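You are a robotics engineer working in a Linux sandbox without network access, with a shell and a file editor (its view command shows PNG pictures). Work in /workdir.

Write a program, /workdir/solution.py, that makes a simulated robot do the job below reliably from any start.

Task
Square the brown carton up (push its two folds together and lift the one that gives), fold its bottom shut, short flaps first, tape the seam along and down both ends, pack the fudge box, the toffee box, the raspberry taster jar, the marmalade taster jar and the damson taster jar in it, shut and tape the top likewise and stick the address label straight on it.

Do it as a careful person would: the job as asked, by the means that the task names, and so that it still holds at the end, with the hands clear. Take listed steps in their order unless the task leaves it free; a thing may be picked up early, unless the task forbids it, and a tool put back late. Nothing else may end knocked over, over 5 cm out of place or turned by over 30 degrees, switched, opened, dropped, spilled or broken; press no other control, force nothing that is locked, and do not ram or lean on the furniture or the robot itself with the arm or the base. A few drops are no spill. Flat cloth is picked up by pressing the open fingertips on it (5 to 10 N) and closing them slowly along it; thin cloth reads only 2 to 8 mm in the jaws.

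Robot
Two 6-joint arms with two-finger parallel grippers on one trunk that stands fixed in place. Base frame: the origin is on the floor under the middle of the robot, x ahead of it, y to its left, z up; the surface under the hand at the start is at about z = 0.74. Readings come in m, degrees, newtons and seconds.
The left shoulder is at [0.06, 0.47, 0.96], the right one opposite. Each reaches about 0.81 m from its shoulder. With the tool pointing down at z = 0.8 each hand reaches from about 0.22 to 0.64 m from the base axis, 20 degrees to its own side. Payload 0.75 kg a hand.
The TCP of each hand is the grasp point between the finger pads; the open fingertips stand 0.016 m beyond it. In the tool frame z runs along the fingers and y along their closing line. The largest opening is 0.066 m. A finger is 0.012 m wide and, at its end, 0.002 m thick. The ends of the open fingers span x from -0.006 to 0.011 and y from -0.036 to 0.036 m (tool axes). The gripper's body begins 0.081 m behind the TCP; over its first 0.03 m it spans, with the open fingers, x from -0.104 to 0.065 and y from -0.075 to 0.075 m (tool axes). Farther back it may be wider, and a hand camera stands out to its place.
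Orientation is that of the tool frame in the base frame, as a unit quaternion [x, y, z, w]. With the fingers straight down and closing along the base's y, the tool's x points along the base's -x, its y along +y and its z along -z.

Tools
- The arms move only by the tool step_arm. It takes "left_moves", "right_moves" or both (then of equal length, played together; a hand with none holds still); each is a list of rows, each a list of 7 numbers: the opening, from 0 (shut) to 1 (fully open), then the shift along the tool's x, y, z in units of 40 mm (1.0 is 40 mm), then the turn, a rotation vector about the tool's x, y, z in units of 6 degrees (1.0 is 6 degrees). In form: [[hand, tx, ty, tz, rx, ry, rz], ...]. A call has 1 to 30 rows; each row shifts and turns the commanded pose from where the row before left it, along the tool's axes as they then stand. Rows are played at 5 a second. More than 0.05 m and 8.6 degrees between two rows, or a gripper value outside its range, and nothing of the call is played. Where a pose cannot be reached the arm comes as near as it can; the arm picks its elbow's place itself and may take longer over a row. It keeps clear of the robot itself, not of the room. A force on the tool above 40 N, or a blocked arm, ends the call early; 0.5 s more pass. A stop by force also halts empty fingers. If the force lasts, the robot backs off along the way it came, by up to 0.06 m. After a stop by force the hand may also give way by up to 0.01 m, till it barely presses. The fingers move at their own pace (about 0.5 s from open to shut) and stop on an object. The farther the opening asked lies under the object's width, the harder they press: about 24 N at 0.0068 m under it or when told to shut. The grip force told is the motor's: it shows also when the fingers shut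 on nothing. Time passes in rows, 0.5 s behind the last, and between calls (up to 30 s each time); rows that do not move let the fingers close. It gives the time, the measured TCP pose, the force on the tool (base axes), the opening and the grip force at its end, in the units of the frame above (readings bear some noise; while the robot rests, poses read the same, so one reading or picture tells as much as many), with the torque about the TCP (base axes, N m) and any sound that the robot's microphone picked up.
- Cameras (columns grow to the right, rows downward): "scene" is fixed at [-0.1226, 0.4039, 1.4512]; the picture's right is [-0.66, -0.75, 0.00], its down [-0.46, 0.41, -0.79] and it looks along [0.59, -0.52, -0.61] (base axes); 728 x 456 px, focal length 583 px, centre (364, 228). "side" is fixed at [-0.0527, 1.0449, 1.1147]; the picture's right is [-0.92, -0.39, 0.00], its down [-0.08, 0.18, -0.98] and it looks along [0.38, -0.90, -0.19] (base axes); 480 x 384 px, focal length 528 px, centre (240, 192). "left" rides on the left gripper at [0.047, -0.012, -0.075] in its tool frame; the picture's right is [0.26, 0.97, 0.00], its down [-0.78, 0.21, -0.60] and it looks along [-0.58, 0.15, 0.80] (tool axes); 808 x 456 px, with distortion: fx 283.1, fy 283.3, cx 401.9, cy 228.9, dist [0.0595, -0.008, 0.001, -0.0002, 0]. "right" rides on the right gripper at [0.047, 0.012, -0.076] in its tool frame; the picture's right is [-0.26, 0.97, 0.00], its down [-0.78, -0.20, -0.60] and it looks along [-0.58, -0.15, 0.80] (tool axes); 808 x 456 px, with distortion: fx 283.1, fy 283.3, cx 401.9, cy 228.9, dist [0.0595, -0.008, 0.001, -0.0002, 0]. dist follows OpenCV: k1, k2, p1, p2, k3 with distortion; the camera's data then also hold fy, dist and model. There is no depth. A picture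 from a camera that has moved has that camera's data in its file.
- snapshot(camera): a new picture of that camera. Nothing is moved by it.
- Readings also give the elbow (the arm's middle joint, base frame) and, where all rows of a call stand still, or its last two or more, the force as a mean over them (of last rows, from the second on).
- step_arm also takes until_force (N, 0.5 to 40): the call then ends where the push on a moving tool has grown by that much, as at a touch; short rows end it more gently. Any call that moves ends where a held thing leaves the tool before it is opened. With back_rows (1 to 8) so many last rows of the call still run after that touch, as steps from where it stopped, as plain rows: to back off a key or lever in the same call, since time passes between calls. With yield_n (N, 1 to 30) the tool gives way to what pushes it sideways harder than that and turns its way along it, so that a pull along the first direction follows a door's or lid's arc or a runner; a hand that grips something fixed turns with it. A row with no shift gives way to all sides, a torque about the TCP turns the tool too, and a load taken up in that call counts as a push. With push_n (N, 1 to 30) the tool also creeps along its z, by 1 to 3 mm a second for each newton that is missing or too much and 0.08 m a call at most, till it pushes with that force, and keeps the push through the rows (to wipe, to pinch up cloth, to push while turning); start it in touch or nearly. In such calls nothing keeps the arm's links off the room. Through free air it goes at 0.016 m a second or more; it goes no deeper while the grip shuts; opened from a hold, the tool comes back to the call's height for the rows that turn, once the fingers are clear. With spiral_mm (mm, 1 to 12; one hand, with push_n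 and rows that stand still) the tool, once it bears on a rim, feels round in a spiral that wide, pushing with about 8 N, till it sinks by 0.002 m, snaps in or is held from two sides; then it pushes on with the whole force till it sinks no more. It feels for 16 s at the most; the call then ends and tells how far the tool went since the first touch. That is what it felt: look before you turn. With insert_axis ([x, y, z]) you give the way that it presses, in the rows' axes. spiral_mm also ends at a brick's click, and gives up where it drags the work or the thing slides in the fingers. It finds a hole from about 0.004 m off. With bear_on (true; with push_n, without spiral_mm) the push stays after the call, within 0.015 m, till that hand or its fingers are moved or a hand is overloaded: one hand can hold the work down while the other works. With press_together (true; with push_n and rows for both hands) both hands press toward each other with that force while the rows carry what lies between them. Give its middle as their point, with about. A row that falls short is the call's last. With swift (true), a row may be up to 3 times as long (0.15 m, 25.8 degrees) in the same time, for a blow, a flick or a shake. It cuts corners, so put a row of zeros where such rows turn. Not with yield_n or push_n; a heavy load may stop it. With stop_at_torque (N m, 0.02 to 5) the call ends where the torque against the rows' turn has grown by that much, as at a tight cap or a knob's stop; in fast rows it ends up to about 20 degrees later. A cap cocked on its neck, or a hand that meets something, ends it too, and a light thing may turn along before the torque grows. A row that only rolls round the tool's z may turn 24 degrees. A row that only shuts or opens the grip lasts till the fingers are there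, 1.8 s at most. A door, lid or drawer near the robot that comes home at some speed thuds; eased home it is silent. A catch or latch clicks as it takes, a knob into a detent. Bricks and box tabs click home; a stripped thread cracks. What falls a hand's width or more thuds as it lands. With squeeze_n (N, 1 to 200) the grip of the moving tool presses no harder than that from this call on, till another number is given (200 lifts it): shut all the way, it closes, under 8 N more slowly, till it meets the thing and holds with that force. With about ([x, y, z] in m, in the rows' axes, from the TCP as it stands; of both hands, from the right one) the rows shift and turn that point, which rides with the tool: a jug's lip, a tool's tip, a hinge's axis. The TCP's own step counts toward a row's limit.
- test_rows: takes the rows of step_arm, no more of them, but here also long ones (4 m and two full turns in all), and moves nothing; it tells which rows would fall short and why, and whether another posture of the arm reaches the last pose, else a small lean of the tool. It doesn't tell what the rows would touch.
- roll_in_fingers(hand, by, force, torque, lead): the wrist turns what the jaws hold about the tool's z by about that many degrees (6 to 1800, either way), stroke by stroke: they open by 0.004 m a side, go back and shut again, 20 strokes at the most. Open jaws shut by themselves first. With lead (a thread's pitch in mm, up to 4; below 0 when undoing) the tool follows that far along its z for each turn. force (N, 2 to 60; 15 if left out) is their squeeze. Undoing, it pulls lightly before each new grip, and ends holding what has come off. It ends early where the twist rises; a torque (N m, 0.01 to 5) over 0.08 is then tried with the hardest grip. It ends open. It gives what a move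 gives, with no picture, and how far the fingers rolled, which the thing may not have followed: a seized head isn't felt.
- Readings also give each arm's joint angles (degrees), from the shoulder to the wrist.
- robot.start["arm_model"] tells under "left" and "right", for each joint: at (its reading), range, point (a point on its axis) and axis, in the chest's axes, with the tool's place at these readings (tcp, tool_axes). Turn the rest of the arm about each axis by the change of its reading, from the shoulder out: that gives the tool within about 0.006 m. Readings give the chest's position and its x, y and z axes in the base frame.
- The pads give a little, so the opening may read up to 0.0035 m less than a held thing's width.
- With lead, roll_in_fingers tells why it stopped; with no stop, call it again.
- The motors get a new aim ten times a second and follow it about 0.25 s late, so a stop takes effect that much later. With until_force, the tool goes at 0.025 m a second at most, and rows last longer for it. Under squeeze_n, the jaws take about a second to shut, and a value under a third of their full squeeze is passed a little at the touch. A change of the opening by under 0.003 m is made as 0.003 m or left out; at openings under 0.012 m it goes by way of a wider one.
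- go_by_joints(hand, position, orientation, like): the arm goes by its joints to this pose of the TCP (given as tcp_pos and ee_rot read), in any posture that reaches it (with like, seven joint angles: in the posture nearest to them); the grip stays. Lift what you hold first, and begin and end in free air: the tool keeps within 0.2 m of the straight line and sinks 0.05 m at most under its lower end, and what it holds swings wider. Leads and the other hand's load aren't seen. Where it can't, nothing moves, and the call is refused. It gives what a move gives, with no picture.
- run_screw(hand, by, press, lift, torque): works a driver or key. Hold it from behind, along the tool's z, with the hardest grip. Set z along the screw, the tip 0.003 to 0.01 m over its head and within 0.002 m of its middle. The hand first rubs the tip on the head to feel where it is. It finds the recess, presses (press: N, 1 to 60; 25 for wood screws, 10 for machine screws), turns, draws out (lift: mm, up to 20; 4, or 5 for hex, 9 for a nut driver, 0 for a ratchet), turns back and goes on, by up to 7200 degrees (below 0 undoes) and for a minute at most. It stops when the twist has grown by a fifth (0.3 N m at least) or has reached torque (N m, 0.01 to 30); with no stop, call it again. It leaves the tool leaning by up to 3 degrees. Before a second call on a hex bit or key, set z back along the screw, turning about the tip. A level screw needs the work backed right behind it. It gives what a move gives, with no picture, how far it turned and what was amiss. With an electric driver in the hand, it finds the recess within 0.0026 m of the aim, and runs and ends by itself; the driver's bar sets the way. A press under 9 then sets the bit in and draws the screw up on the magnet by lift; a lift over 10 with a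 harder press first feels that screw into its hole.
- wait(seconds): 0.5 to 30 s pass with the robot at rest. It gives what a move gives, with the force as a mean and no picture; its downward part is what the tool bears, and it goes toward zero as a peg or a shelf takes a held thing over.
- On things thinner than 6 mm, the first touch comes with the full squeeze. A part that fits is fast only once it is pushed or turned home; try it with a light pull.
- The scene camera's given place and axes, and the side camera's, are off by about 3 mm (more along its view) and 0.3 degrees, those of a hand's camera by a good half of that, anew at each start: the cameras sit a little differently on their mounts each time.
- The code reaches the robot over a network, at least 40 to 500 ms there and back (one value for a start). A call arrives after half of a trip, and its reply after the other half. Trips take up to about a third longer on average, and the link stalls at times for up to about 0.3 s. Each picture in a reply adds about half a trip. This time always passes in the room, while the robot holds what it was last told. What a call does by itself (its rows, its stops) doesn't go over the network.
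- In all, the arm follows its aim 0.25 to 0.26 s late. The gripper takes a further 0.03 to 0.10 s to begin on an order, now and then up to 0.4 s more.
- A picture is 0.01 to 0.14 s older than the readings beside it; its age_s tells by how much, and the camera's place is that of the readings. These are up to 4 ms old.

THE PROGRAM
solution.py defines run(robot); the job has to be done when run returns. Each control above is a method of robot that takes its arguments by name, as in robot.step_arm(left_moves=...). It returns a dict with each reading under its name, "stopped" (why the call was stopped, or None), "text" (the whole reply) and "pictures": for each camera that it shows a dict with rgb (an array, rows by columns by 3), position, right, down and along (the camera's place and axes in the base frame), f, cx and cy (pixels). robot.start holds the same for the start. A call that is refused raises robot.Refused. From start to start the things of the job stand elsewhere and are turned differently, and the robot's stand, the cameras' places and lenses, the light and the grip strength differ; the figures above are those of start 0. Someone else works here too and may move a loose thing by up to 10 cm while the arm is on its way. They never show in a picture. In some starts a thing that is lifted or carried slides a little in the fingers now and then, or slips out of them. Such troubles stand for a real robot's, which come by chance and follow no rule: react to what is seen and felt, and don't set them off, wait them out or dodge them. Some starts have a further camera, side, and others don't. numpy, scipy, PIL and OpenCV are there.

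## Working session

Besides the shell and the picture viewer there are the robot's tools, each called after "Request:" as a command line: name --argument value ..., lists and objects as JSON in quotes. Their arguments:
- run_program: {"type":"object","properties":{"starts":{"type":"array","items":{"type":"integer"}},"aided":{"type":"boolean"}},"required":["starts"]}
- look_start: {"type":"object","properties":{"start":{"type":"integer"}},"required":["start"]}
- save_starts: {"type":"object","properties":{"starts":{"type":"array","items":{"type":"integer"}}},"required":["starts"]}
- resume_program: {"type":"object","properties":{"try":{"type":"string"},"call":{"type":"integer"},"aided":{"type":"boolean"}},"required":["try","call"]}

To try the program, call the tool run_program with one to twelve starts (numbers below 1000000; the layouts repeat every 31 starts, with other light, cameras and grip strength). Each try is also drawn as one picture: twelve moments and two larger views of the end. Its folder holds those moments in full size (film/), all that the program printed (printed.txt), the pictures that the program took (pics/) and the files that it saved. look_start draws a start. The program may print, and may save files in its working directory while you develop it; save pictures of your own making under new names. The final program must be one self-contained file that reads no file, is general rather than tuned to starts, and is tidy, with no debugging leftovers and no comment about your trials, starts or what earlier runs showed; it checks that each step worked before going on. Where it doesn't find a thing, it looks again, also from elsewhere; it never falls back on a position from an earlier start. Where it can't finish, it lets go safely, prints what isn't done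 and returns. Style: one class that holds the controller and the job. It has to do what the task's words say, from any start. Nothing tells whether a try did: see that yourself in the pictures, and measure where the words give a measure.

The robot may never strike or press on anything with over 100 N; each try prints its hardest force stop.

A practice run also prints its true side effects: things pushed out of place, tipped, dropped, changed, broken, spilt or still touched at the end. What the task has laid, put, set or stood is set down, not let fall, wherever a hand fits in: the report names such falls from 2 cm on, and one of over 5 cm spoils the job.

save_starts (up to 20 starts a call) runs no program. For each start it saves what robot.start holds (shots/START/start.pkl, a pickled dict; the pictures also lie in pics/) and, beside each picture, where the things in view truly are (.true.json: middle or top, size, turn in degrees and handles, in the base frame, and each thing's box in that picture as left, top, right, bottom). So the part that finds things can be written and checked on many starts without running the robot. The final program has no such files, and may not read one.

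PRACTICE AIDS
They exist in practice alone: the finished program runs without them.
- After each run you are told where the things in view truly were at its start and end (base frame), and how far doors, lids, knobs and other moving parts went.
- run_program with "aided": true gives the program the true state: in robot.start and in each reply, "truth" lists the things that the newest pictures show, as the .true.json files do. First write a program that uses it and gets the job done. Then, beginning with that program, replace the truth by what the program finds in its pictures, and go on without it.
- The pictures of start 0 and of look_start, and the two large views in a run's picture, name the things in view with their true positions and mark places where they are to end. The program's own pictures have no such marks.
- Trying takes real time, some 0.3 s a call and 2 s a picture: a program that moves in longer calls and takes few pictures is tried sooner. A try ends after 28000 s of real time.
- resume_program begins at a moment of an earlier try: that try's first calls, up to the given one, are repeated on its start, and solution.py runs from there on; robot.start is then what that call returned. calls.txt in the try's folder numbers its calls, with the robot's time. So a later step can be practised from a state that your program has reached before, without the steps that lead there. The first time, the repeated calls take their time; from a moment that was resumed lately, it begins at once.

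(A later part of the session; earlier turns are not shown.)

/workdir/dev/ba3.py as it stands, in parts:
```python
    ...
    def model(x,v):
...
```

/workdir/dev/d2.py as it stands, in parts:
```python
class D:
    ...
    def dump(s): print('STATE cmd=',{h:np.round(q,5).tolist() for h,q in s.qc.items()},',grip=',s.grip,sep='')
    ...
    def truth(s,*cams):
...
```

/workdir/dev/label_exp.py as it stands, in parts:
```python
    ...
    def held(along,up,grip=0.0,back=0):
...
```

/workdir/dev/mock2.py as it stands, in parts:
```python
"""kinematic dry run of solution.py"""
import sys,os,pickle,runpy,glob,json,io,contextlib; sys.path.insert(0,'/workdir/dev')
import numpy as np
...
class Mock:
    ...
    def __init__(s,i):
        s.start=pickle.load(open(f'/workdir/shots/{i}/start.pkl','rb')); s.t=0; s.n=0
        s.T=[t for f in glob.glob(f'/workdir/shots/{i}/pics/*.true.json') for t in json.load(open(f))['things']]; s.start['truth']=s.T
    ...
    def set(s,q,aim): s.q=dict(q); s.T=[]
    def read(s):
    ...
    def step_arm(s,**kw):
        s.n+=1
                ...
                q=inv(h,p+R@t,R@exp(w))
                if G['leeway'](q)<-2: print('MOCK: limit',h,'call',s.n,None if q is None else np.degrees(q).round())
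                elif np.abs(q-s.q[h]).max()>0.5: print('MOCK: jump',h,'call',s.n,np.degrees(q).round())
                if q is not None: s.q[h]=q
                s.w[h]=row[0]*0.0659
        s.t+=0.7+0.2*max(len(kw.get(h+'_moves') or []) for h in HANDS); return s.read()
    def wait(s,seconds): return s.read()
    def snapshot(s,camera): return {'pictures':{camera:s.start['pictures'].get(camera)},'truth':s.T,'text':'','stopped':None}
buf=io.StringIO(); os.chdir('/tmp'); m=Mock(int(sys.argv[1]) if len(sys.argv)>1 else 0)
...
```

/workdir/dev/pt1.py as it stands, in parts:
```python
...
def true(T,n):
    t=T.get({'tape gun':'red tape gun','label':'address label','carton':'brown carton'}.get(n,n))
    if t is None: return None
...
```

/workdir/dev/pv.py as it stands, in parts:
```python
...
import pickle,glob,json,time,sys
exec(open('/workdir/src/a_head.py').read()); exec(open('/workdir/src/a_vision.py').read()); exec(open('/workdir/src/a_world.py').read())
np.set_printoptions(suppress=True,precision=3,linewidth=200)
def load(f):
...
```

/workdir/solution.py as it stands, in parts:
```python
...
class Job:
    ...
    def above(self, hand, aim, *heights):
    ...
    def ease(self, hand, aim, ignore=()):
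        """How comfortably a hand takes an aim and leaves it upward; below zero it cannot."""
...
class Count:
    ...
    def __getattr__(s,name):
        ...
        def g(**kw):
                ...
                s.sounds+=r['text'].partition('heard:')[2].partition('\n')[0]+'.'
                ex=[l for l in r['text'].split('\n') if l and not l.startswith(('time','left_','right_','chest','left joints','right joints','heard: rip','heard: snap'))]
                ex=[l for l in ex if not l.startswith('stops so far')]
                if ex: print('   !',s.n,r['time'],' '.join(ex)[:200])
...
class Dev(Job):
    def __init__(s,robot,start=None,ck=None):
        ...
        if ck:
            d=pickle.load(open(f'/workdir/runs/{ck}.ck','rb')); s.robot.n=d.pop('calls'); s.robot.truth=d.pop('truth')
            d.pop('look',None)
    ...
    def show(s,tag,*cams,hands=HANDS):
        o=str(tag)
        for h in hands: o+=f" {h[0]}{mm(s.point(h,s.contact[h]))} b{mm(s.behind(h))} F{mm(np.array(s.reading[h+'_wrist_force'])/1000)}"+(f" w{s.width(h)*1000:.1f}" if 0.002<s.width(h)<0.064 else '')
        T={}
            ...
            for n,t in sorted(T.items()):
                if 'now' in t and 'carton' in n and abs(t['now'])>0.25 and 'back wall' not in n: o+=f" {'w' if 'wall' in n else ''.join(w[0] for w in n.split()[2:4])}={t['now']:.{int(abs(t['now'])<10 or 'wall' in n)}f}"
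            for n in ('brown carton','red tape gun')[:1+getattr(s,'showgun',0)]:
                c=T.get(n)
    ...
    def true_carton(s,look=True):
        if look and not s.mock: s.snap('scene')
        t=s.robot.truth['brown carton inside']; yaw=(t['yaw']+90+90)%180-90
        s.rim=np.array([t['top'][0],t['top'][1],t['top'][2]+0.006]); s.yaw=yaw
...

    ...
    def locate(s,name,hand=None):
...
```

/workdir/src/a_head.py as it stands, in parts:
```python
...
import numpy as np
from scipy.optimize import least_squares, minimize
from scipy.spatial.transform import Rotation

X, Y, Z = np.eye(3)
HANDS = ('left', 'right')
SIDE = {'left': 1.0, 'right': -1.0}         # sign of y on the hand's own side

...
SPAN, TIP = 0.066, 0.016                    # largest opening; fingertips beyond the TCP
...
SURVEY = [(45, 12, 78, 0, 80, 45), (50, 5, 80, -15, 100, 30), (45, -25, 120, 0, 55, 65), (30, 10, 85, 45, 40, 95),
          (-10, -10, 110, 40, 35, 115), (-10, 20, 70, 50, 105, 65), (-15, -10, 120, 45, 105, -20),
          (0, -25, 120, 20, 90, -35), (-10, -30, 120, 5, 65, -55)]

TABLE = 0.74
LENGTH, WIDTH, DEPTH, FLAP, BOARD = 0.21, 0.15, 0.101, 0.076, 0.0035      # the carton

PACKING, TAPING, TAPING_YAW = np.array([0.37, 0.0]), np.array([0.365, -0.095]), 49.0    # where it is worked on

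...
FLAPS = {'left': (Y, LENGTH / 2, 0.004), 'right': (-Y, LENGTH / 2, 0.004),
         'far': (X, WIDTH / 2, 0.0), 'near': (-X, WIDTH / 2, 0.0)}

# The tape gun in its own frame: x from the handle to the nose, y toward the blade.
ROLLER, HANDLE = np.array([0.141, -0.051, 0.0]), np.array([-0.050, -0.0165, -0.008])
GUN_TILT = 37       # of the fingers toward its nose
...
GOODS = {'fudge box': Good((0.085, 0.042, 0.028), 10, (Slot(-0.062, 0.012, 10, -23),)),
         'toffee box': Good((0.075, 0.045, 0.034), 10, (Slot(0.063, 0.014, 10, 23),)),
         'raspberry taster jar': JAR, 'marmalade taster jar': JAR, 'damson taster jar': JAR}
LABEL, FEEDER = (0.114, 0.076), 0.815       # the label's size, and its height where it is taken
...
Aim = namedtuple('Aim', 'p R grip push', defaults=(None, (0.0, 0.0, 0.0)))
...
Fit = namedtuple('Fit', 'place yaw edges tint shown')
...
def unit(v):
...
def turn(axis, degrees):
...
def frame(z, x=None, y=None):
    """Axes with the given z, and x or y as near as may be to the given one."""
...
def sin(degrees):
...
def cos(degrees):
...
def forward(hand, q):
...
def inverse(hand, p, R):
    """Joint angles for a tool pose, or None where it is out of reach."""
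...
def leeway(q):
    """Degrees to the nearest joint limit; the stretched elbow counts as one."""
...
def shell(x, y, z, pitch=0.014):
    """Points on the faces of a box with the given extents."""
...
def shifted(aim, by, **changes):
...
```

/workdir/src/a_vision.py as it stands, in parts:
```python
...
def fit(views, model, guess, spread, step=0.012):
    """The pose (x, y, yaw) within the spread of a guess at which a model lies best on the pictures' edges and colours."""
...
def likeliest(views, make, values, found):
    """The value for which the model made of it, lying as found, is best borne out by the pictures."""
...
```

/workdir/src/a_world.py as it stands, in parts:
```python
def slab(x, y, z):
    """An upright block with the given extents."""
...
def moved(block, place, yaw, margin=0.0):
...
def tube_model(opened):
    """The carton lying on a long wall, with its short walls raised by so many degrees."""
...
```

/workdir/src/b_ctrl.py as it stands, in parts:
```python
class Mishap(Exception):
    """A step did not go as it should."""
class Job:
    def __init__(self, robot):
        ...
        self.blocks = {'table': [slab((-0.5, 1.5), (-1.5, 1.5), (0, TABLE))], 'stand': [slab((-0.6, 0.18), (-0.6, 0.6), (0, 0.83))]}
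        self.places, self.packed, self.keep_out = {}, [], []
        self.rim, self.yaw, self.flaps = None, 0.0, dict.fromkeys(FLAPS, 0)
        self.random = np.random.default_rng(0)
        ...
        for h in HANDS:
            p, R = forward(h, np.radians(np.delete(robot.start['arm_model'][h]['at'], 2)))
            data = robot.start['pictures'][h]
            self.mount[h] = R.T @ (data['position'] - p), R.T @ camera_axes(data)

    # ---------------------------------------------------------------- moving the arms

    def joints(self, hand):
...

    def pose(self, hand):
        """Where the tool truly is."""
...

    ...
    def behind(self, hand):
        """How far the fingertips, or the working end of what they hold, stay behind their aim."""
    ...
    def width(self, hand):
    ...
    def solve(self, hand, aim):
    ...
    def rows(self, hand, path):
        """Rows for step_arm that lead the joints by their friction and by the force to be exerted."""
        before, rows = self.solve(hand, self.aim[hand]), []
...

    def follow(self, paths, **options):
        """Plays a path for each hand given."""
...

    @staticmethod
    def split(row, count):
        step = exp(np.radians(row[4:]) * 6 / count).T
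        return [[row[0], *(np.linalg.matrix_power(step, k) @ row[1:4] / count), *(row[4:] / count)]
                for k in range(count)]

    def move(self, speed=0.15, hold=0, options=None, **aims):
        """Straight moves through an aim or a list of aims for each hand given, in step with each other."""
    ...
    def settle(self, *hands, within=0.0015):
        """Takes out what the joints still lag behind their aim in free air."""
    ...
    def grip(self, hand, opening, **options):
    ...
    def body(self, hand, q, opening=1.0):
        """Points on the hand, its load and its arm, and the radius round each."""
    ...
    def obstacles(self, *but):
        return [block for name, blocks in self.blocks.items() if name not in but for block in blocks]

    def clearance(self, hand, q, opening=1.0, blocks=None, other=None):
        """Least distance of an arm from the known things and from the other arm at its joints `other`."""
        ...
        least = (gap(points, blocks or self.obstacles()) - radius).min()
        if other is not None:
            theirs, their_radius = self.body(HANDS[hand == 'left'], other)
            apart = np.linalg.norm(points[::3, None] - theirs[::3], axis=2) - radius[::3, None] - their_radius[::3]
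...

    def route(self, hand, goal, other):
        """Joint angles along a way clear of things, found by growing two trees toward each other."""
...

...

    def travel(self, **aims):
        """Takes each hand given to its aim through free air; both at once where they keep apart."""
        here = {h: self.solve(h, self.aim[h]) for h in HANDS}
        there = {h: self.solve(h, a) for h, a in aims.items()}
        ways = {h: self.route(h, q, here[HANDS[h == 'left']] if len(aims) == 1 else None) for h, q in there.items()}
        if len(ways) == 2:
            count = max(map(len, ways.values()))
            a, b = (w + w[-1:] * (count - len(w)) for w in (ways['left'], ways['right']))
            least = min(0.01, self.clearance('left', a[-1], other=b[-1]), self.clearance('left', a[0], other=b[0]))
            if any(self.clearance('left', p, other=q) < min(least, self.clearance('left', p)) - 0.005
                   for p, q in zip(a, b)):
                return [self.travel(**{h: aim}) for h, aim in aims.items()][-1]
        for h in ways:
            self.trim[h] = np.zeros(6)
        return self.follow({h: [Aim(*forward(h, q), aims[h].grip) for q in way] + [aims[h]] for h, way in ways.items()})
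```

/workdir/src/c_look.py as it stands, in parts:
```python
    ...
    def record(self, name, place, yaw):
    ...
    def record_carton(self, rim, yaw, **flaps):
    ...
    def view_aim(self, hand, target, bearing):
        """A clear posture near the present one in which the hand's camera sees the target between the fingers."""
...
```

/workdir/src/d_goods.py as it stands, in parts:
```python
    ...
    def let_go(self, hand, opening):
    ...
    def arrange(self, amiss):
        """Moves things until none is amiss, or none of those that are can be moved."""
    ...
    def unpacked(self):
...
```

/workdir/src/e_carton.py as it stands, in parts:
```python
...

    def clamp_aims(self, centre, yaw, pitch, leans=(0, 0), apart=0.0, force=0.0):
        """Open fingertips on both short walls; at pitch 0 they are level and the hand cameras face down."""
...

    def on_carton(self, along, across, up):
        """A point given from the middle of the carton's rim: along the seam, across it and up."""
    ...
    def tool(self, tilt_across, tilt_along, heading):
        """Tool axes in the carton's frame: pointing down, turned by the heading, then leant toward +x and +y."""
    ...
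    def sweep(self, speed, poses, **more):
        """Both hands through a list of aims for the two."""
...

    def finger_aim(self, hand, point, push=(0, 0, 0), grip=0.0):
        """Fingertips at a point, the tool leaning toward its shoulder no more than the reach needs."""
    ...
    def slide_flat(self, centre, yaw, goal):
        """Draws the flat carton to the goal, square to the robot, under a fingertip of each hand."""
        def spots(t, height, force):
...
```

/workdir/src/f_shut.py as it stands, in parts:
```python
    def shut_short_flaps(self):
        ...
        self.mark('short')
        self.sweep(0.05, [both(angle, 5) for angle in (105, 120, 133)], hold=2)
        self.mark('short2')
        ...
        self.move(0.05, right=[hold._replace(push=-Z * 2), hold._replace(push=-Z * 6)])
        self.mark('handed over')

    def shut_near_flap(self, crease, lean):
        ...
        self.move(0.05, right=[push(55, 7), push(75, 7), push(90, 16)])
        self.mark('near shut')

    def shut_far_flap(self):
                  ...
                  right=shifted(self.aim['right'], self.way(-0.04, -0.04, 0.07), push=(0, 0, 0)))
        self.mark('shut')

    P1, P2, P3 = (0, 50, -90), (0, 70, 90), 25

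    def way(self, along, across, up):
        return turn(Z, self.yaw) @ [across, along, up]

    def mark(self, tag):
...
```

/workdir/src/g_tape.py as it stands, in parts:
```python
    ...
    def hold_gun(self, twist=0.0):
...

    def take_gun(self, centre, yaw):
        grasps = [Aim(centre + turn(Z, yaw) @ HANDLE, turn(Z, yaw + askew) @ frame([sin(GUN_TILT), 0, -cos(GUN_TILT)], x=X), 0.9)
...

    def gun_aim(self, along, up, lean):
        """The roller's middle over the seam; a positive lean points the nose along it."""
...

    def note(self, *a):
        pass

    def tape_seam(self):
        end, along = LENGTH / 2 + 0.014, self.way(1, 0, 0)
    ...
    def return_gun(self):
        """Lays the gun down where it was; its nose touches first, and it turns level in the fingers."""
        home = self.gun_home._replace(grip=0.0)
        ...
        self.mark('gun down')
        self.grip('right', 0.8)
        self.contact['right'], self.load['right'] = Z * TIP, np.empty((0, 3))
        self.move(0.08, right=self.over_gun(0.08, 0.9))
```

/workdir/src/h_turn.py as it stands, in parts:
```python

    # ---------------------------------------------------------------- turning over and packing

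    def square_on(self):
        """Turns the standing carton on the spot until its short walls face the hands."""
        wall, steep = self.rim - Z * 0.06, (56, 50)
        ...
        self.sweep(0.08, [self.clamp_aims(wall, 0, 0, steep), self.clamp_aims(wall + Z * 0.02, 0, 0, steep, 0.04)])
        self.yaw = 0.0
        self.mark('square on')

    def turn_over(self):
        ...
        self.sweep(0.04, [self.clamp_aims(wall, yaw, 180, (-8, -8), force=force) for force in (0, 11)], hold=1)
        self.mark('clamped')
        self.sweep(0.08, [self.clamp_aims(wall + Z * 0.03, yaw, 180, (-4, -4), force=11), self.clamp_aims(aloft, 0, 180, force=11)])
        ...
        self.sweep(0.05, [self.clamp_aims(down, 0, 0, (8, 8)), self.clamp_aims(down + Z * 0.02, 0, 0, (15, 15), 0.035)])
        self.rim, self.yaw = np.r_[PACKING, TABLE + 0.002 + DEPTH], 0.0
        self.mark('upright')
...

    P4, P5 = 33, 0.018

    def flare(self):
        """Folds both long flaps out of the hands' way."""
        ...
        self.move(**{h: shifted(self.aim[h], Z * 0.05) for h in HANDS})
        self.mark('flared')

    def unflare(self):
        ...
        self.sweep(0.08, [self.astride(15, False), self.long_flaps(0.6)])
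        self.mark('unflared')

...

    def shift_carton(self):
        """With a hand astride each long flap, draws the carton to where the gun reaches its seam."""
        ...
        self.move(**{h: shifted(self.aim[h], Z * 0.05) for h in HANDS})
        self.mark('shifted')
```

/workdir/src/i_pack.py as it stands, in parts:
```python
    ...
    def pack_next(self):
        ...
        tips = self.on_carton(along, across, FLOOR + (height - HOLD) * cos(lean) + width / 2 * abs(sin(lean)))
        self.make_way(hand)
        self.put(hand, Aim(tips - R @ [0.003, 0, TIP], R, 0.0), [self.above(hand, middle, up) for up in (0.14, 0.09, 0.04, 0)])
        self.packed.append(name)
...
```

```bash
cd /workdir; python3 - <<'E'
s=open('src/b_ctrl.py').read()
s=s.replace("""        self.places, self.packed, self.keep_out = {}, [], []
""","""        self.held = dict.fromkeys(HANDS)
        self.places, self.packed, self.keep_out = {}, [], []
""")
s=s.replace("""    # ---------------------------------------------------------------- moving the arms
""","""    @staticmethod
    def check(condition, complaint):
        if not condition:
            raise Mishap(complaint)

    # ---------------------------------------------------------------- moving the arms
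""")
a=s.index("        if other is not None:\n"); b=s.index("    def route(")
s=s[:a]+'''        return least if other is None else min(least, self.apart(hand, q, other))

    def apart(self, hand, q, other):
        (points, radius), (theirs, their_radius) = self.body(hand, q), self.body(OTHER[hand], other)
        return (cdist(points[::2], theirs[::2]) - radius[::2, None] - their_radius[::2]).min() - 0.02

'''+s[b:]
a=s.index("    def travel(")
s=s[:a]+'''    def travel(self, **aims):
        """Takes each hand given to its aim through free air; an idle hand that is in the way withdraws."""
        here = {h: self.solve(h, self.aim[h]) for h in HANDS}
        for h in set(HANDS) - set(aims):
            idle = not self.held[h] and not np.any(self.aim[h].push)
            if idle and self.apart(h, here[h], self.solve(OTHER[h], aims[OTHER[h]])) < 0.08:
                aims = {h: self.rest_aim(h), **aims}
        there = {h: self.solve(h, aim) for h, aim in aims.items()}
        ways = {h: self.route(h, q, here[OTHER[h]] if len(aims) == 1 else None) for h, q in there.items()}
        if len(ways) == 2:
            count = max(map(len, ways.values()))
            gaps = [self.apart('left', *(ways[h][min(k, len(ways[h]) - 1)] for h in HANDS)) for k in range(count)]
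            if min(gaps) < min(0.02, gaps[0], gaps[-1]) - 0.005:
                for h in sorted(HANDS, key=lambda h: -self.apart(h, there[h], here[OTHER[h]])):
                    self.play_route({h: self.route(h, there[h], self.solve(OTHER[h], self.aim[OTHER[h]]))}, aims)
                return
        self.play_route(ways, aims)

    def play_route(self, ways, aims):
        for h in ways:
            self.trim[h] = np.zeros(6)
        self.follow({h: [Aim(*forward(h, q), aims[h].grip) for q in way] + [aims[h]] for h, way in ways.items()})

    @staticmethod
    def rest_aim(hand):
        return Aim(*forward(hand, np.radians(REST)), 1.0)
'''
open('src/b_ctrl.py','w').write(s)
s=open('src/a_head.py').read()
s=s.replace("from scipy.optimize import least_squares, minimize\n","from scipy.optimize import least_squares\nfrom scipy.spatial.distance import cdist\n")
s=s.replace("SIDE = {","OTHER = {'left': 'right', 'right': 'left'}\nSIDE = {")
s=s.replace("\nTABLE = 0.74\n","REST = (15, -15, 100, 0, 85, 15)\n\nTABLE = 0.74\n")
s=s.replace("PACKING, TAPING, TAPING_YAW = np.array([0.37, 0.0]), np.array([0.365, -0.095]), 49.0    # where it is worked on","# Where it is worked on.\nSQUARING, PACKING, TAPING, TAPING_YAW = np.array([0.37, -0.07]), np.array([0.37, 0.0]), np.array([0.365, -0.095]), 49.0")
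open('src/a_head.py','w').write(s)
s=open('src/i_pack.py').read().replace("        self.make_way(hand)\n","")
open('src/i_pack.py','w').write(s)

s=open('src/e_carton.py').read()
a=s.index("    def clamp_aims("); b=s.index("    def finger_aim(")
rest=s[a:b]
head='''
    # ---------------------------------------------------------------- squaring the carton up

    def clear_workplace(self):
        """Takes the goods off the place where the carton is worked on, and off its way there."""
        place, yaw = self.places['carton']
        way = [moved(BULK['carton'][0], place + (SQUARING - place) * t, yaw * (1 - t)) for t in np.linspace(0.3, 1, 4)]
        self.keep_out = [WORKPLACE, *way]
        self.arrange(self.in_the_way)
        self.check(not any(map(self.in_the_way, GOODS)), 'there is no room to work on the carton')

    def press_aims(self, t, height, force=0.0, grip=0.0):
        """A fingertip of each hand on the flat carton, so far along its way to where it is squared up."""
        place, yaw = self.places['carton']
        middle, along = np.r_[place + (SQUARING - place) * t, TABLE + height], turn(Z, yaw * (1 - t)) @ Y
        return {h: self.finger_aim(h, middle + along * SIDE[h] * 0.13, -Z * force, grip) for h in HANDS}

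    def slide_flat(self):
        for _ in range(5):
            self.clear_workplace()
            self.travel(**self.press_aims(0, 0.1, grip=1.0))
            if self.locate('carton', *HANDS, from_here=True) > 0.015:
                continue
            place, yaw = self.places['carton']
            if np.linalg.norm(place - SQUARING) > 0.012 or abs(yaw) > 3:
                self.move(**self.press_aims(0, 0.03))
                self.sweep(0.08, [self.press_aims(0, 0.008), self.press_aims(0, 0.008, 7)], hold=1)
                self.sweep(0.08, [self.press_aims(t, 0.008, 7) for t in (0.33, 0.67, 1)], hold=1)
                self.sweep(0.15, [self.press_aims(1, 0.008), self.press_aims(1, 0.03), self.press_aims(1, 0.1, grip=1.0)])
                self.record('carton', SQUARING, 0)
                self.locate('carton', *HANDS, from_here=True)
                place, yaw = self.places['carton']
            if np.linalg.norm(place - SQUARING) < 0.015 and abs(yaw) < 4:
                return
        raise Mishap('the flat carton does not come to its place')

    def fold_aims(self, opened, force=0.0, apart=0.0, up=0.0):
        """One edge of each hand's shut fingertips on a fold of the carton, which is opened by so many degrees.

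        The right fold rises until its wall stands; from there on, the left one does."""
        right, left = min(opened, 84), max(0, opened - 84)
        folds = {'left': LENGTH * np.array([0, cos(left), sin(left)]), 'right': WIDTH * np.array([0, -cos(right), sin(right)])}
        tools = {'left': (frame([0, -sin(45), -cos(45)], x=-X), [0.003, -0.002, TIP]),
                 'right': (frame([0, sin(38), -cos(38)], x=-Y), [-0.004, 0, TIP])}
        place, yaw = self.places['carton']
        R, line, aims = turn(Z, yaw), unit(folds['left'] - folds['right']), {}
        for h, (axes, edge) in tools.items():
            point = folds[h] + [0, (WIDTH - LENGTH) / 2 + SIDE[h] * apart, TABLE + BOARD + up + self.level[h]] - axes @ edge
            aims[h] = Aim(np.r_[place, 0] + R @ point, R @ axes, 0.0, -SIDE[h] * force * R @ line)
        return aims

    def bend(self, first, last, force):
        self.sweep(0.07, [self.fold_aims(angle, force(angle)) for angle in np.linspace(first, last, 2 + int(abs(last - first) / 5))])

    def open_flat(self):
        """Pushes the folds together, lifts the one that gives, and bends the creases well past square."""
        def force(angle):
            return np.interp(angle, [2, 15, 50, 90], [17, 15, 10, 7])
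        self.level = dict.fromkeys(HANDS, 0.0)
        self.travel(**self.fold_aims(2, apart=0.014, up=0.04))
        self.settle(*HANDS, within=0.003)
        down = self.fold_aims(2, apart=0.014, up=-0.005)
        self.sweep(0.04, [down, {h: aim._replace(push=-Z * 3) for h, aim in down.items()}], hold=1)
        tips = np.array([[x, y, TIP] for x in (-0.004, 0.01) for y in (-0.002, 0.002)])
        self.level = {h: np.clip(min(self.point(h, tip)[2] for tip in tips) - TABLE, -0.005, 0.005) for h in HANDS}
        self.mark('touched')
        self.sweep(0.03, [self.fold_aims(2, apart=0.014), self.fold_aims(2, apart=-0.002), self.fold_aims(2, 17)], hold=1)
        self.mark('pushed')
        self.bend(2, 12, force)
        self.bend(12, 50, force)
        self.mark('half')
        if abs(np.linalg.norm(self.point('left', Z * TIP) - self.point('right', Z * TIP)) - 0.328) > 0.018:
            self.bend(50, 2, lambda angle: 8)
            self.move(0.05, **self.fold_aims(2, apart=0.02, up=0.01))
            raise Mishap('the carton did not open')
        self.bend(50, 84, force)
        self.bend(84, 132, force)
        self.move(hold=8, **self.fold_aims(132, 7))
        self.mark('bent')
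        self.bend(132, 90, lambda angle: np.interp(angle, [90, 132], [2, 6]))
        self.move(0.05, **self.fold_aims(76, apart=0.02, up=0.003))
        self.move(**self.fold_aims(76, apart=0.06, up=0.03))
        place, yaw = self.places['carton']
        self.record_tube(place + turn(Z, yaw)[:2, 1] * WIDTH / 2, yaw, 80)
        self.mark('tube')

    def record_tube(self, place, yaw, opened):
        self.places['tube'], self.opened = (place, yaw), opened
        self.blocks['carton'] = [moved(block, place, yaw, 0.006) for block in tube_model(opened).blocks]

    def locate_tube(self):
        place, yaw = self.places['tube']
        found, views = self.find('carton', tube_model(self.opened), np.r_[place, TABLE + 0.1], yaw, 15, HANDS)
        for _ in range(2):
            self.opened = likeliest(views, tube_model, range(50, 112, 2), found)
            found = fit(views, tube_model(self.opened), (*found.place, found.yaw), (0.008, 0.025, 3), 0.005)
        self.record_tube(found.place, found.yaw, self.opened)

    def stand_up(self):
        """Clamps the tube by its short walls, which squares it, and stands it on its top flaps."""
        self.locate_tube()
        place, yaw = self.places['tube']
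        middle = np.r_[place - turn(Z, yaw)[:2, 1] * WIDTH / 2 * cos(self.opened), TABLE + 0.084]
        aloft, down, slant = np.r_[PACKING, 0.92], np.r_[PACKING, UPSIDE_DOWN - DEPTH / 2], 0.04 * abs(cos(self.opened))
        self.travel(**self.clamp_aims(middle + Z * 0.02, yaw, 90, apart=0.03 + slant))
        self.sweep(0.05, [self.clamp_aims(middle, yaw, 90, apart=0.02 + slant), self.clamp_aims(middle, yaw, 90)])
        self.move(hold=1, **self.clamp_aims(middle, yaw, 90, force=10))
        self.check_clamp()
        self.mark('tube clamped')
        self.sweep(0.08, [self.clamp_aims(aloft, 0, pitch, force=10) for pitch in (90, 120, 150, 180)])
        self.check_clamp()
        self.move(0.08, **self.clamp_aims(down + Z * 0.015, 0, 180, force=10))
        self.move(0.04, hold=1, **self.clamp_aims(down, 0, 180, force=10))
        self.sweep(0.05, [self.clamp_aims(down, 0, 180), self.clamp_aims(down, 0, 180, apart=0.04)])
        self.record_carton(np.r_[PACKING, UPSIDE_DOWN], 0, **dict.fromkeys(FLAPS, 0))
        self.mark('stood')

    def check_clamp(self):
        span = np.linalg.norm(self.point('left', Z * TIP) - self.point('right', Z * TIP))
        self.check(abs(span - LENGTH - 2 * BOARD) < 0.016, 'the carton is not between the hands')

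'''
open('src/e_carton.py','w').write(head+rest+'''    def way(self, along, across, up):
        return turn(Z, self.yaw) @ [across, along, up]
''')
s=open('src/f_shut.py').read()
s=s[:s.index("    P1, P2, P3")].rstrip()+'\n'
s=s.replace("self.P3","25").replace("(105, 120, 133)","(105, 120, 131)")
s="\n    # ---------------------------------------------------------------- folding the flaps shut\n"+s
s=s.replace("        self.mark('handed over')","        self.record_carton(self.rim, self.yaw, left=90, right=90)\n        self.mark('handed over')")
s=s.replace("        self.mark('near shut')","        self.record_carton(self.rim, self.yaw, near=90)\n        self.mark('near shut')")
s=s.replace("        self.mark('shut')","        self.record_carton(self.rim, self.yaw, far=90)\n        self.mark('shut')")
s+='''
    def shut(self):
        self.shut_short_flaps()
        self.shut_near_flap(*((30, 60) if self.packed else (48, 68)))
        self.shut_far_flap()
'''
open('src/f_shut.py','w').write(s)
s=open('src/g_tape.py').read()
a=s.index("    def take_gun("); b=s.index("    def gun_aim(")
s=s[:a]+'''    def gun_grasp(self):
        (place, yaw), tool = self.places['tape gun'], frame([sin(GUN_TILT), 0, -cos(GUN_TILT)], x=X)
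        grasps = [Aim(np.r_[place, TABLE + 0.029] + turn(Z, yaw) @ HANDLE, turn(Z, yaw + askew) @ tool, 0.9) for askew in (0, -3, 3, -6, -9, 6)]
        return max(grasps, key=lambda aim: min(6, leeway(inverse('right', aim.p, aim.R))))

    def take_gun(self):
        for _ in range(3):
            self.gun_home = self.gun_grasp()
            self.travel(right=self.over_gun(0.07, 1.0))
            if self.locate('tape gun', 'right', from_here=True) < 0.015:
                break
        self.gun_home = self.gun_grasp()
        self.travel(right=self.over_gun(0.06, 0.9))
        self.move(0.08, right=self.gun_home)
        self.settle('right')
        self.grip('right', 0)
        self.gun_width = self.width('right')
        self.check(abs(self.gun_width - 0.022) < 0.003, 'the tape gun is not in the fingers')
        self.held['right'] = 'tape gun'
        self.hold_gun()
        self.move(0.08, right=self.over_gun(0.08, 0.0))
        self.mark('gun taken')

'''+s[b:]
s=s.replace("""    def note(self, *a):
        pass

""","")
s=s.replace("""        self.grip('right', 0.8)
        self.contact['right'], self.load['right'] = Z * TIP, np.empty((0, 3))
""","""        self.let_go('right', 0.8)
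""")
s+='''
    def tape(self):
        self.take_gun()
        self.tape_seam()
        self.return_gun()
        self.locate('tape gun', 'right', from_here=True)
        self.mark('taped')
'''
open('src/g_tape.py','w').write(s)
s=open('src/b_ctrl.py').read()
s=s.replace("if name not in but for block in blocks]","if name not in (*but, *self.held.values()) for block in blocks]")
open('src/b_ctrl.py','w').write(s)
s=open('src/h_turn.py').read()
s=s.replace("self.P4","33").replace("self.P5","0.018").replace("    P4, P5 = 33, 0.018\n\n","").replace("turning over and packing","turning the carton")
s=s.replace("""        self.yaw = 0.0
        self.mark('square on')""","""        self.record_carton(self.rim, 0)
        self.mark('square on')""")
s=s.replace("self.rim, self.yaw = np.r_[PACKING, TABLE + 0.002 + DEPTH], 0.0","self.record_carton(np.r_[PACKING, UPRIGHT], 0, **dict.fromkeys(FLAPS, 0))\n        self.keep_out = []")
s=s.replace("        self.mark('clamped')","        self.check_clamp()\n        self.mark('clamped')")
s=s.replace("        self.mark('flared')","        self.record_carton(self.rim, self.yaw, **FLARED)\n        self.mark('flared')")
s=s.replace("        self.mark('unflared')","        self.record_carton(self.rim, self.yaw, far=0, near=0)\n        self.mark('unflared')")
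s=s.replace("        self.mark('shifted')","        self.record_carton(self.rim, self.yaw)\n        self.mark('shifted')")
s=s.replace('''    def shift_carton(self):''','''    def straddle(self):
        self.travel(**{h: shifted(aim, Z * 0.05) for h, aim in self.long_flaps(0.8).items()})
        self.settle(*HANDS, within=0.003)
        self.move(0.08, **self.long_flaps(0.8))

    def shift_carton(self):''')
open('src/h_turn.py','w').write(s)
E
cat > src/j_label.py <<'E'

    # ---------------------------------------------------------------- the label

    @staticmethod
    def label_aim(bend, yaw, swing, grip):
        """The left hand on the label's near third, which it turns up; `bend` is where that third ends."""
        R = turn(Z, yaw) @ frame([cos(30), 0, -sin(30)], x=Y)
        return Aim(bend - R[:, 2] * 0.018 - R @ turn(Y, swing) @ [0.003, 0, TIP], R @ turn(Y, swing), grip)

    def peel_aims(self, swing):
        """Before the label, at it, and drawing it off."""
        place, yaw = self.places['label']
        along = turn(Z, yaw) @ X
        at = self.label_aim(np.r_[place, FEEDER - 0.003] - along * LABEL[0] / 6, yaw, swing, 0.55)
        return [shifted(at, Z * 0.05 - along * 0.045), shifted(at, Z * 0.004 - along * 0.03), at,
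                *(shifted(at, Z * up - along * back, grip=0.0) for back, up in ((0.02, 0.02), (0.05, 0.06), (0.07, 0.11)))]

    def lay_aim(self, slope, swing):
        """The label's far edge on the far flap, the label sloping up from there to the hand."""
        free = LABEL[0] * 2 / 3
        return self.label_aim(self.on_carton(free * cos(slope) - LABEL[0] / 2, 0.036, 0.003 + free * sin(slope)), self.yaw - 90, swing, 0.0)

    def label_ease(self, swing):
        return min(self.ease('left', self.peel_aims(swing), self.obstacles('label')),
                   self.ease('left', [self.lay_aim(slope, swing) for slope in (47, 0)], self.obstacles('carton'))) - abs(swing) / 100

    def press_label(self, along, force=0.0, up=0.0):
        R = self.tool(0, -15, 90)
        return Aim(self.on_carton(along, 0.036, 0.002 + up) - R @ [0.003, 0, TIP], R, 0.7, -Z * force)

    def stick_label(self):
        self.locate('label', 'left')
        self.locate_carton()
        swing = max(range(-50, 51, 10), key=self.label_ease)
        self.debug('swing', swing, round(self.label_ease(swing) + abs(swing) / 100, 2))
        above, before, at, *peel = self.peel_aims(swing)
        self.travel(left=above)
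        self.move(0.08, left=before)
        self.settle('left')
        self.move(0.05, left=at)
        self.settle('left')
        self.mark('at label')
        self.grip('left', 0)
        self.held['left'] = 'address label'
        self.load['left'] = shell((-0.04, 0.04), (-0.03, 0.03), (TIP, 0.11), 0.04)
        self.move(0.04, left=peel)
        self.mark('peeled')
        self.travel(left=shifted(self.lay_aim(47, swing), Z * 0.04))
        self.settle('left')
        self.move(0.04, left=[self.lay_aim(slope, swing) for slope in (47, 35, 24, 12, 0)])
        self.settle('left')
        self.load['left'] = np.empty((0, 3))
        self.mark('laid')
        self.travel(right=self.press_label(-0.038, up=0.04))
        for along in (-0.038, -0.005):
            self.move(0.05, hold=2, right=[self.press_label(along, up=0.015), self.press_label(along), self.press_label(along, 8)])
            if along < -0.01:
                self.move(0.05, right=[self.press_label(along), self.press_label(along, up=0.015)])
        self.let_go('left', 0.25)
        left = self.aim['left']
        self.move(0.03, left=[shifted(left, self.way(0.02, 0, 0)), shifted(left, self.way(0.06, 0, 0.005))])
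        self.move(0.05, hold=2, right=[self.press_label(*stop) for stop in ((-0.005,), (-0.005, 0, 0.03), (0.04, 0, 0.03), (0.04,), (0.04, 8))])
        self.move(0.08, right=[self.press_label(0.04), self.press_label(0.04, up=0.06)], left=shifted(self.aim['left'], Z * 0.04))
        self.mark('labelled')
E
cat > src/k_main.py <<'E'

    # ---------------------------------------------------------------- the job

    def recover(self, mishap):
        """Backs the hands off, and looks for what they have lost."""
        print(f'{mishap}; trying again')
        lost = [name for h, name in self.held.items() if name in GOODS and abs(self.width(h) - GOODS[name].size[1]) > 0.006]
        for hand in HANDS:
            if self.held[hand] in lost:
                self.record(self.held[hand], self.pose(hand)[0], 0)
            if self.held[hand] in (None, *lost):
                self.let_go(hand, min(1.0, self.aim[hand].grip + 0.8))
            aim = self.aim[hand]._replace(push=(0, 0, 0))
            if aim.p[2] < 0.95:
                self.move(0.08, **{hand: [shifted(aim, -aim.R[:, 2] * 0.02), self.above(hand, shifted(aim, -aim.R[:, 2] * 0.02), 0.05)]})
        for name in lost:
            self.locate(name, *HANDS)

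    def attempt(self, step, tries=3):
        for _ in range(tries - 1):
            try:
                return step()
            except Mishap as mishap:
                self.recover(mishap)
        return step()

    def prepare(self):
        self.slide_flat()
        self.keep_out = [WORKPLACE]
        self.arrange(self.hard_to_pack)

    def square_up(self):
        self.slide_flat()
        self.open_flat()

    def shut_bottom(self):
        self.locate_carton('far', 'near')
        self.straddle()
        self.shift_carton()
        self.locate_carton()
        self.shut()

    def turn_upright(self):
        self.locate_carton()
        self.square_on()
        self.locate_carton()
        self.turn_over()

    def open_wide(self):
        self.locate_carton('far', 'near')
        self.flare()
        self.locate_carton(*FLAPS)

    def pack(self):
        while self.unpacked():
            self.attempt(self.pack_next, 5)

    def shut_top(self):
        self.locate_carton('far', 'near')
        self.unflare()
        self.shift_carton()
        self.locate_carton()
        self.shut()

    def withdraw(self):
        self.travel(**{h: self.rest_aim(h) for h in HANDS})
E
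cat > dev/devtail.py <<'E'

# ------------------------------------------------------------------ dev harness
import pickle, os, sys, time, traceback
sys.path.insert(0,'/workdir/dev')
np.set_printoptions(suppress=True,precision=4,linewidth=200)
STAGES='study prepare square_up stand_up shut_bottom tape turn_upright open_wide pack shut_top tape stick_label withdraw'.split()
TN={'tape gun':'red tape gun','label':'address label','carton':'brown carton'}
def mm(v): return str(np.round(np.asarray(v)*1000).astype(int).tolist()).replace(' ','')
class Count:
    def __init__(s,robot): s.sounds=''; s.r=robot; s.n=0; s.start=robot.start; s.Refused=robot.Refused; s.truth={t['name']:t for t in robot.start.get('truth',[])}; s.fresh={}
    def __getattr__(s,name):
        f=getattr(s.r,name)
        def g(**kw):
            s.n+=1; r=f(**kw)
            if name=='snapshot': T={t['name']:t for t in r.get('truth',[])}; s.truth.update(T); s.fresh.update(T)
            elif name=='step_arm':
                s.fresh={}; s.sounds+=r['text'].partition('heard:')[2].partition('\n')[0].replace(' ','')+'.'
                ex=[l for l in r['text'].split('\n') if l and not l.startswith(('time','left_','right_','chest','left joints','right joints','heard: rip','heard: snap','stops so far'))]
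                if ex: s.job.log('   !',' '.join(ex)[:200])
            return r
        return g
class Dev(Job):
    cams={}; keep=(); shift=np.zeros(2); cheat=True; stage=0; stop=None
    def __init__(s,robot,ck=None):
        s.mock=type(robot).__name__=='Mock'
        if ck: robot.start=dict(robot.start,**{k:v for k,v in pickle.load(open(f'/workdir/runs/{ck.split("/")[0]}/first.pkl','rb')).items()}) if not s.mock else robot.start
        elif not s.mock: pickle.dump({k:robot.start[k] for k in ('pictures','arm_model')},open('first.pkl','wb'))
        super().__init__(Count(robot)); s.robot.job=s; s.tag=''
        if ck:
            d=pickle.load(open(f'/workdir/runs/{ck}.ck','rb')); s.robot.n=d.pop('calls'); s.robot.truth=d.pop('truth')
            for k,v in d.items(): setattr(s,k,s.thaw(v))
            if s.mock: robot.set(s.command,s.aim); s.reading=robot.read()
        if s.mock: robot.job=s
    def log(s,*a):
        t=f"{s.robot.n} {s.reading['time']:.0f}s "+' '.join(map(str,a))
        if s.mock: print(t)
        else: open('log.txt','a').write(t+'\n')
    debug=log
    def freeze(s,v):
        if isinstance(v,tuple) and hasattr(v,'_fields'): return ('@',type(v).__name__,[s.freeze(x) for x in v])
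        if isinstance(v,dict): return {k:s.freeze(x) for k,x in v.items()}
        if isinstance(v,list): return [s.freeze(x) for x in v]
        return v
    def thaw(s,v):
        if isinstance(v,tuple) and len(v)==3 and isinstance(v[0],str) and v[0]=='@': return globals()[v[1]](*[s.thaw(x) for x in v[2]])
        if isinstance(v,dict): return {k:s.thaw(x) for k,x in v.items()}
        if isinstance(v,list): return [s.thaw(x) for x in v]
        return v
    def save(s,name):
        if s.mock: return
        d={k:s.freeze(v) for k,v in s.__dict__.items() if k not in('robot','mock','cams','keep','cheat','stop','last')}; d['calls']=s.robot.n; d['truth']=s.robot.truth
        pickle.dump(d,open(name+'.ck','wb')); s.log('CK',name)
    def keep_views(s,name,views,**more):
        if not s.mock: pickle.dump(dict(views=[tuple(v) for v in views],truth=dict(s.robot.fresh or s.robot.truth),shift=s.shift,**more),open(name+'.views','wb'))
    def snap(s,*cams):
        for c in cams: s.robot.snapshot(camera=c)
    def mark(s,tag):
        s.tag=tag; o=tag
        if s.mock: return
        for h in HANDS: o+=f" {h[0]}{mm(s.point(h,s.contact[h]))} b{mm(s.behind(h))}"+(f" w{s.width(h)*1000:.1f}" if 0.002<s.width(h)<0.064 else '')
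        s.snap(*s.cams.get(tag,s.cams.get('*',())))
        T=s.robot.fresh; o+=' |'
        for n,t in sorted(T.items()):
            if 'now' in t and 'carton' in n and abs(t['now'])>0.9 and 'back wall' not in n: o+=f" {'w' if 'wall' in n else ''.join(w[0] for w in n.split()[2:4])}={t['now']:.0f}"
        c=T.get('brown carton')
        if c: o+=f" c{mm(c['centre'])} y{c['yaw']:.0f} t{c['tilt']}"
        s.log(o,s.robot.sounds.strip('.').upper() if s.robot.sounds.strip('.') else ''); s.robot.sounds=''
        if tag in s.keep: s.save(f"{s.stage}_{tag.replace(' ','_')}")
    def note(s,place): pass
    # ---- perception against the truth
    def true_pose(s,name,kind,T):
        t=T.get(TN.get(name,name))
        if kind=='standing':
            t=T.get('brown carton inside')
            return t and (np.array(t['top'][:2])+s.shift,t['yaw']%180-90)
        if not t: return None
        c,y=np.array(t['centre'][:2])+s.shift,t['yaw']
        if name in('label','carton'): y=y%180-90
        if kind=='flat': c=c-turn(Z,y)[:2,1]*0.075
        return c,y
    def study(s):
        if not s.mock:
            super().study(); T=s.robot.truth
            if T:
                s.shift=np.zeros(2); e=[s.places[n][0]-s.true_pose(n,'',T)[0] for n in GOODS if n in T]; s.shift=np.median(e,0); s.log('shift',mm(s.shift),mm(np.array(e)-s.shift))
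            return
        L=pickle.load(open('/workdir/dev/layouts.pkl','rb'))[s.robot.r.i]
        for n,(c,y) in L.items(): s.record(n.replace('flat ',''),c,y)
        x=max(0.69,max(L[n][0][0] for n in GOODS)+0.055); s.blocks['leaflet']=[slab((x,1),(-0.4,0.0),(TABLE,1.05))]
        G=GRID; s.room=np.minimum(np.minimum(G[...,0]-max(0.2,L['flat carton'][0][0]-0.2),G[...,1]+0.5),np.hypot(G[...,0]-0.61,G[...,1]-L['label'][0][1]-0.33)-0.11)
        s.travel(**{h:Aim(*forward(h,np.radians(SURVEY[-1])),1.0) for h in HANDS})
    def calibrate(s,views):
        views=super().calibrate(views); s.keep_views('survey',views,mount=s.mount); s.log('calibrated',*[np.degrees(s.offset[h]).round(1) for h in HANDS]); return views
    def pictures(s,*cameras):
        if s.mock: s.follow({h:[s.aim[h]] for h in HANDS if h in cameras}); return []
        s.last=super().pictures(*cameras); return s.last
    def find(s,name,model,target,yaw,turns,hands,from_here=False):
        if s.mock:
            if not from_here: s.travel(**{h:s.view_aim(h,target,0) for h in hands})
            return Fit(np.array(target[:2]),s.places[name][1] if name in GOODS else yaw,1,1,1),[]
        kind='' if name!='carton' else 'flat' if model is MODELS['carton'] else 'tube' if len(model.blocks)==4 else 'standing'
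        try: found,views=super().find(name,model,target,yaw,turns,hands,from_here)
        except Mishap:
            s.keep_views(f'find{s.robot.n:04}',s.last,name=name,kind=kind,model=s.freeze(model),guess=(target,yaw,turns),flaps=s.flaps); s.log('WARN not found',name); raise
        s.keep_views(f'find{s.robot.n:04}',views,name=name,kind=kind,model=s.freeze(model),guess=(target,yaw,turns),flaps=s.flaps)
        tr=s.true_pose(name,kind,s.robot.fresh); o=f"find {name[:9]} {kind} moved{mm(found.place-target[:2])} q{np.round(found[2:],2)}"
        if tr:
            e,ey=found.place-tr[0],(found.yaw-tr[1]+90)%180-90 if turns else 0; o+=f" err{mm(e)} {ey:.1f}"
            if np.linalg.norm(e)>0.008 or abs(ey)>4:
                o='WARN '+o
                if s.cheat and kind!='tube': found=found._replace(place=tr[0],yaw=tr[1])
        s.log(o); return found,views
    def locate_carton(s,*flaps):
        if s.mock: return s.find('carton',None,s.rim-Z*0.02,s.yaw,0,HANDS)
        super().locate_carton(*flaps)
        if flaps: s.log('  flaps',s.flaps,mm(s.rim),round(s.yaw,1),{''.join(w[0] for w in n.split()[2:4]):round(t['now']) for n,t in s.robot.fresh.items() if 'flap' in n})
    def locate_tube(s):
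        if s.mock: return s.find('carton',None,np.r_[s.places['tube'][0],TABLE+0.1],0,0,HANDS)
        super().locate_tube(); tr=s.true_pose('carton','tube',s.robot.fresh); s.log('  tube',s.opened,s.robot.fresh.get('brown carton left wall',{}).get('now'),tr and mm(s.places['tube'][0]-tr[0]))
    def check(s,condition,complaint):
        if s.mock and 'in the fingers' in complaint: return
        super().check(condition,complaint)
    def carry(s,name):
        a=s.places[name][0]; r=super().carry(name)
        if r: s.log('carried',name[:6],mm(a),mm(s.places[name][0]))
        return r
    def drag(s,name):
        a=s.places[name][0]; r=super().drag(name)
        if r: s.log('dragged',name[:6],mm(a),mm(s.places[name][0]))
        return r
    def recover(s,mishap):
        s.log('WARN recover',s.tag,mishap); s.snap('scene')
        if s.mock: raise mishap
        super().recover(mishap)
    def pack_next(s):
        super().pack_next()
        if not s.mock:
            s.snap('scene'); s.log('  goods',*[f"{n[:3]}{mm(turn(Z,s.yaw).T@(np.array(t['centre'])+np.r_[s.shift,0]-s.rim))}y{t['yaw']:.0f}t{t['tilt']}" for n,t in s.robot.fresh.items() if n in s.packed])
    def go(s,last=None):
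        try:
            while s.stage<len(STAGES) and s.stage!=last:
                n=STAGES[s.stage]; s.log('== stage',s.stage,n); s.attempt(getattr(s,n),3 if n in('study','prepare','square_up') else 1); s.stage+=1; s.save(f'{s.stage}')
            print('done',s.stage)
        except Exception as e:
            s.log('WARN failed',s.stage,s.tag,traceback.format_exc() if not isinstance(e,Mishap) else f"{e} @ {[f.name for f in traceback.extract_tb(e.__traceback__)][-4:]}"); print('failed',s.stage,s.tag,repr(e)); s.snap('scene','left','right')
E
python3 - <<'E'
s=open('/workdir/dev/mock2.py').read()
s=s.replace("s.t=0; s.n=0","s.t=0; s.n=0; s.i=i; s.near={}")
s=s.replace("print('MOCK: limit',h,'call',s.n,None if q is None else np.degrees(q).round())","s.near.setdefault((s.job.stage,s.job.tag,h[0],'LIMIT'),-1)")
s=s.replace("print('MOCK: jump',h,'call',s.n,np.degrees(q).round())","s.near.setdefault((s.job.stage,s.job.tag,h[0],'JUMP'),-1)")
s=s.replace("        s.t+=0.7","""        j=s.job; aq={h:inv(h,*j.aim[h][:2]) for h in HANDS}
        if all(q is not None for q in aq.values()):
            def near(h,n,d):
                if d<0.002: k=(j.stage,j.tag,h[0],n[:6]); s.near[k]=min(s.near.get(k,1),round(d*1000))
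            near('both','arms',j.apart('left',aq['left'],aq['right'])+0.02)
            for h in HANDS:
                for n,b in j.blocks.items():
                    if n not in('table','carton',*j.held.values()) and np.linalg.norm(b[0].centre[:2]-j.aim[h].p[:2])>(0.04 if n in G['GOODS'] else 0) and not(n=='label' and j.stage==11) and not (n=='tape gun' and j.stage in(5,10)): near(h,n,j.clearance(h,aq[h],j.aim[h].grip,b))
        s.t+=0.7""")
s=s[:s.index("buf=io")]+'''os.chdir('/tmp'); verbose=sys.argv[1]=='-v'
for i in map(int,sys.argv[1+verbose:]):
    buf=io.StringIO(); m=Mock(i)
    with contextlib.redirect_stdout(buf): G['run'](m)
    L=buf.getvalue().split('\\n')
    if verbose: print('\\n'.join(L))
    print(i,L[-2][:60],round(m.t),'s',*[l.split(' ',2)[2] for l in L if any(k in l for k in('dragged','WARN','DBG','swing'))],'carries',sum('carried' in l for l in L),*[f"{k[0]}/{k[1]}/{k[2]}/{k[3]}{v}" for k,v in m.near.items()],flush=True)
'''
open('/workdir/dev/mock2.py','w').write(s)
E
cat > dev/b.sh <<'E'
#!/bin/sh
# dev build: src + harness + stdin, then a dry run on the starts given
cd /workdir; cat src/*.py dev/devtail.py > solution.py; cat >> solution.py; [ $# -gt 0 ] && python3 dev/mock2.py "$@" 2>&1 | tail -40; true
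E
printf 'def run(robot):\n    Dev(robot).go()\n' > /tmp/full.py; time sh dev/b.sh -v 0 < /tmp/full.py
```

```text
0 0s == stage 0 study
1 4s == stage 1 prepare
20 31s carried damson [345,172] [350,420]
42 63s carried raspbe [332,106] [550,200]
61 89s carried marmal [483,91] [450,420]
88 131s carried fudge  [609,-219] [590,-200]
110 160s carried toffee [613,-300] [590,-300]
110 160s == stage 2 square_up
121 183s WARN recover half the carton did not open
122 183s WARN failed 2 half the carton did not open @ ['recover', 'attempt', 'square_up', 'open_flat']
failed 2 half Mishap('the carton did not open')

0 failed 2 half Mishap('the carton did not open') 183 s WARN recover half the carton did not open WARN failed 2 half the carton did not open @ ['recover', 'attempt', 'square_up', 'open_flat'] carries 5
real	0m1.415s
user	0m1.494s
sys	0m0.054s
```

```bash
cd /workdir; python3 - <<'E'
s=open('dev/devtail.py').read()
s=s.replace("    def carry(s,name):","""    def pose(s,h): return s.aim[h][:2] if s.mock and hasattr(s,'aim') else super().pose(h)
    def carry(s,name):""")
open('dev/devtail.py','w').write(s)
E
time sh dev/b.sh -v 0 < /tmp/full.py | tail -22
```

```text
0 0s == stage 0 study
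1 4s == stage 1 prepare
11 21s carried damson [345,172] [350,420]
21 40s carried raspbe [332,106] [550,200]
31 56s carried marmal [483,91] [450,420]
46 84s carried fudge  [609,-219] [590,-200]
56 100s carried toffee [613,-300] [590,-300]
56 100s == stage 2 square_up
68 133s == stage 3 stand_up
78 165s == stage 4 shut_bottom
109 250s == stage 5 tape
188 410s == stage 6 turn_upright
205 471s == stage 7 open_wide
214 501s == stage 8 pack
269 630s == stage 9 shut_top
301 716s == stage 10 tape
380 876s == stage 11 stick_label
382 882s swing 0 0.79
398 927s == stage 12 withdraw
done 13

0 done 13 932 s swing 0 0.79 carries 5 5/gun taken/r/leafle-17 10/gun taken/r/leafle-17
real	0m4.837s
user	0m4.962s
sys	0m0.057s
```

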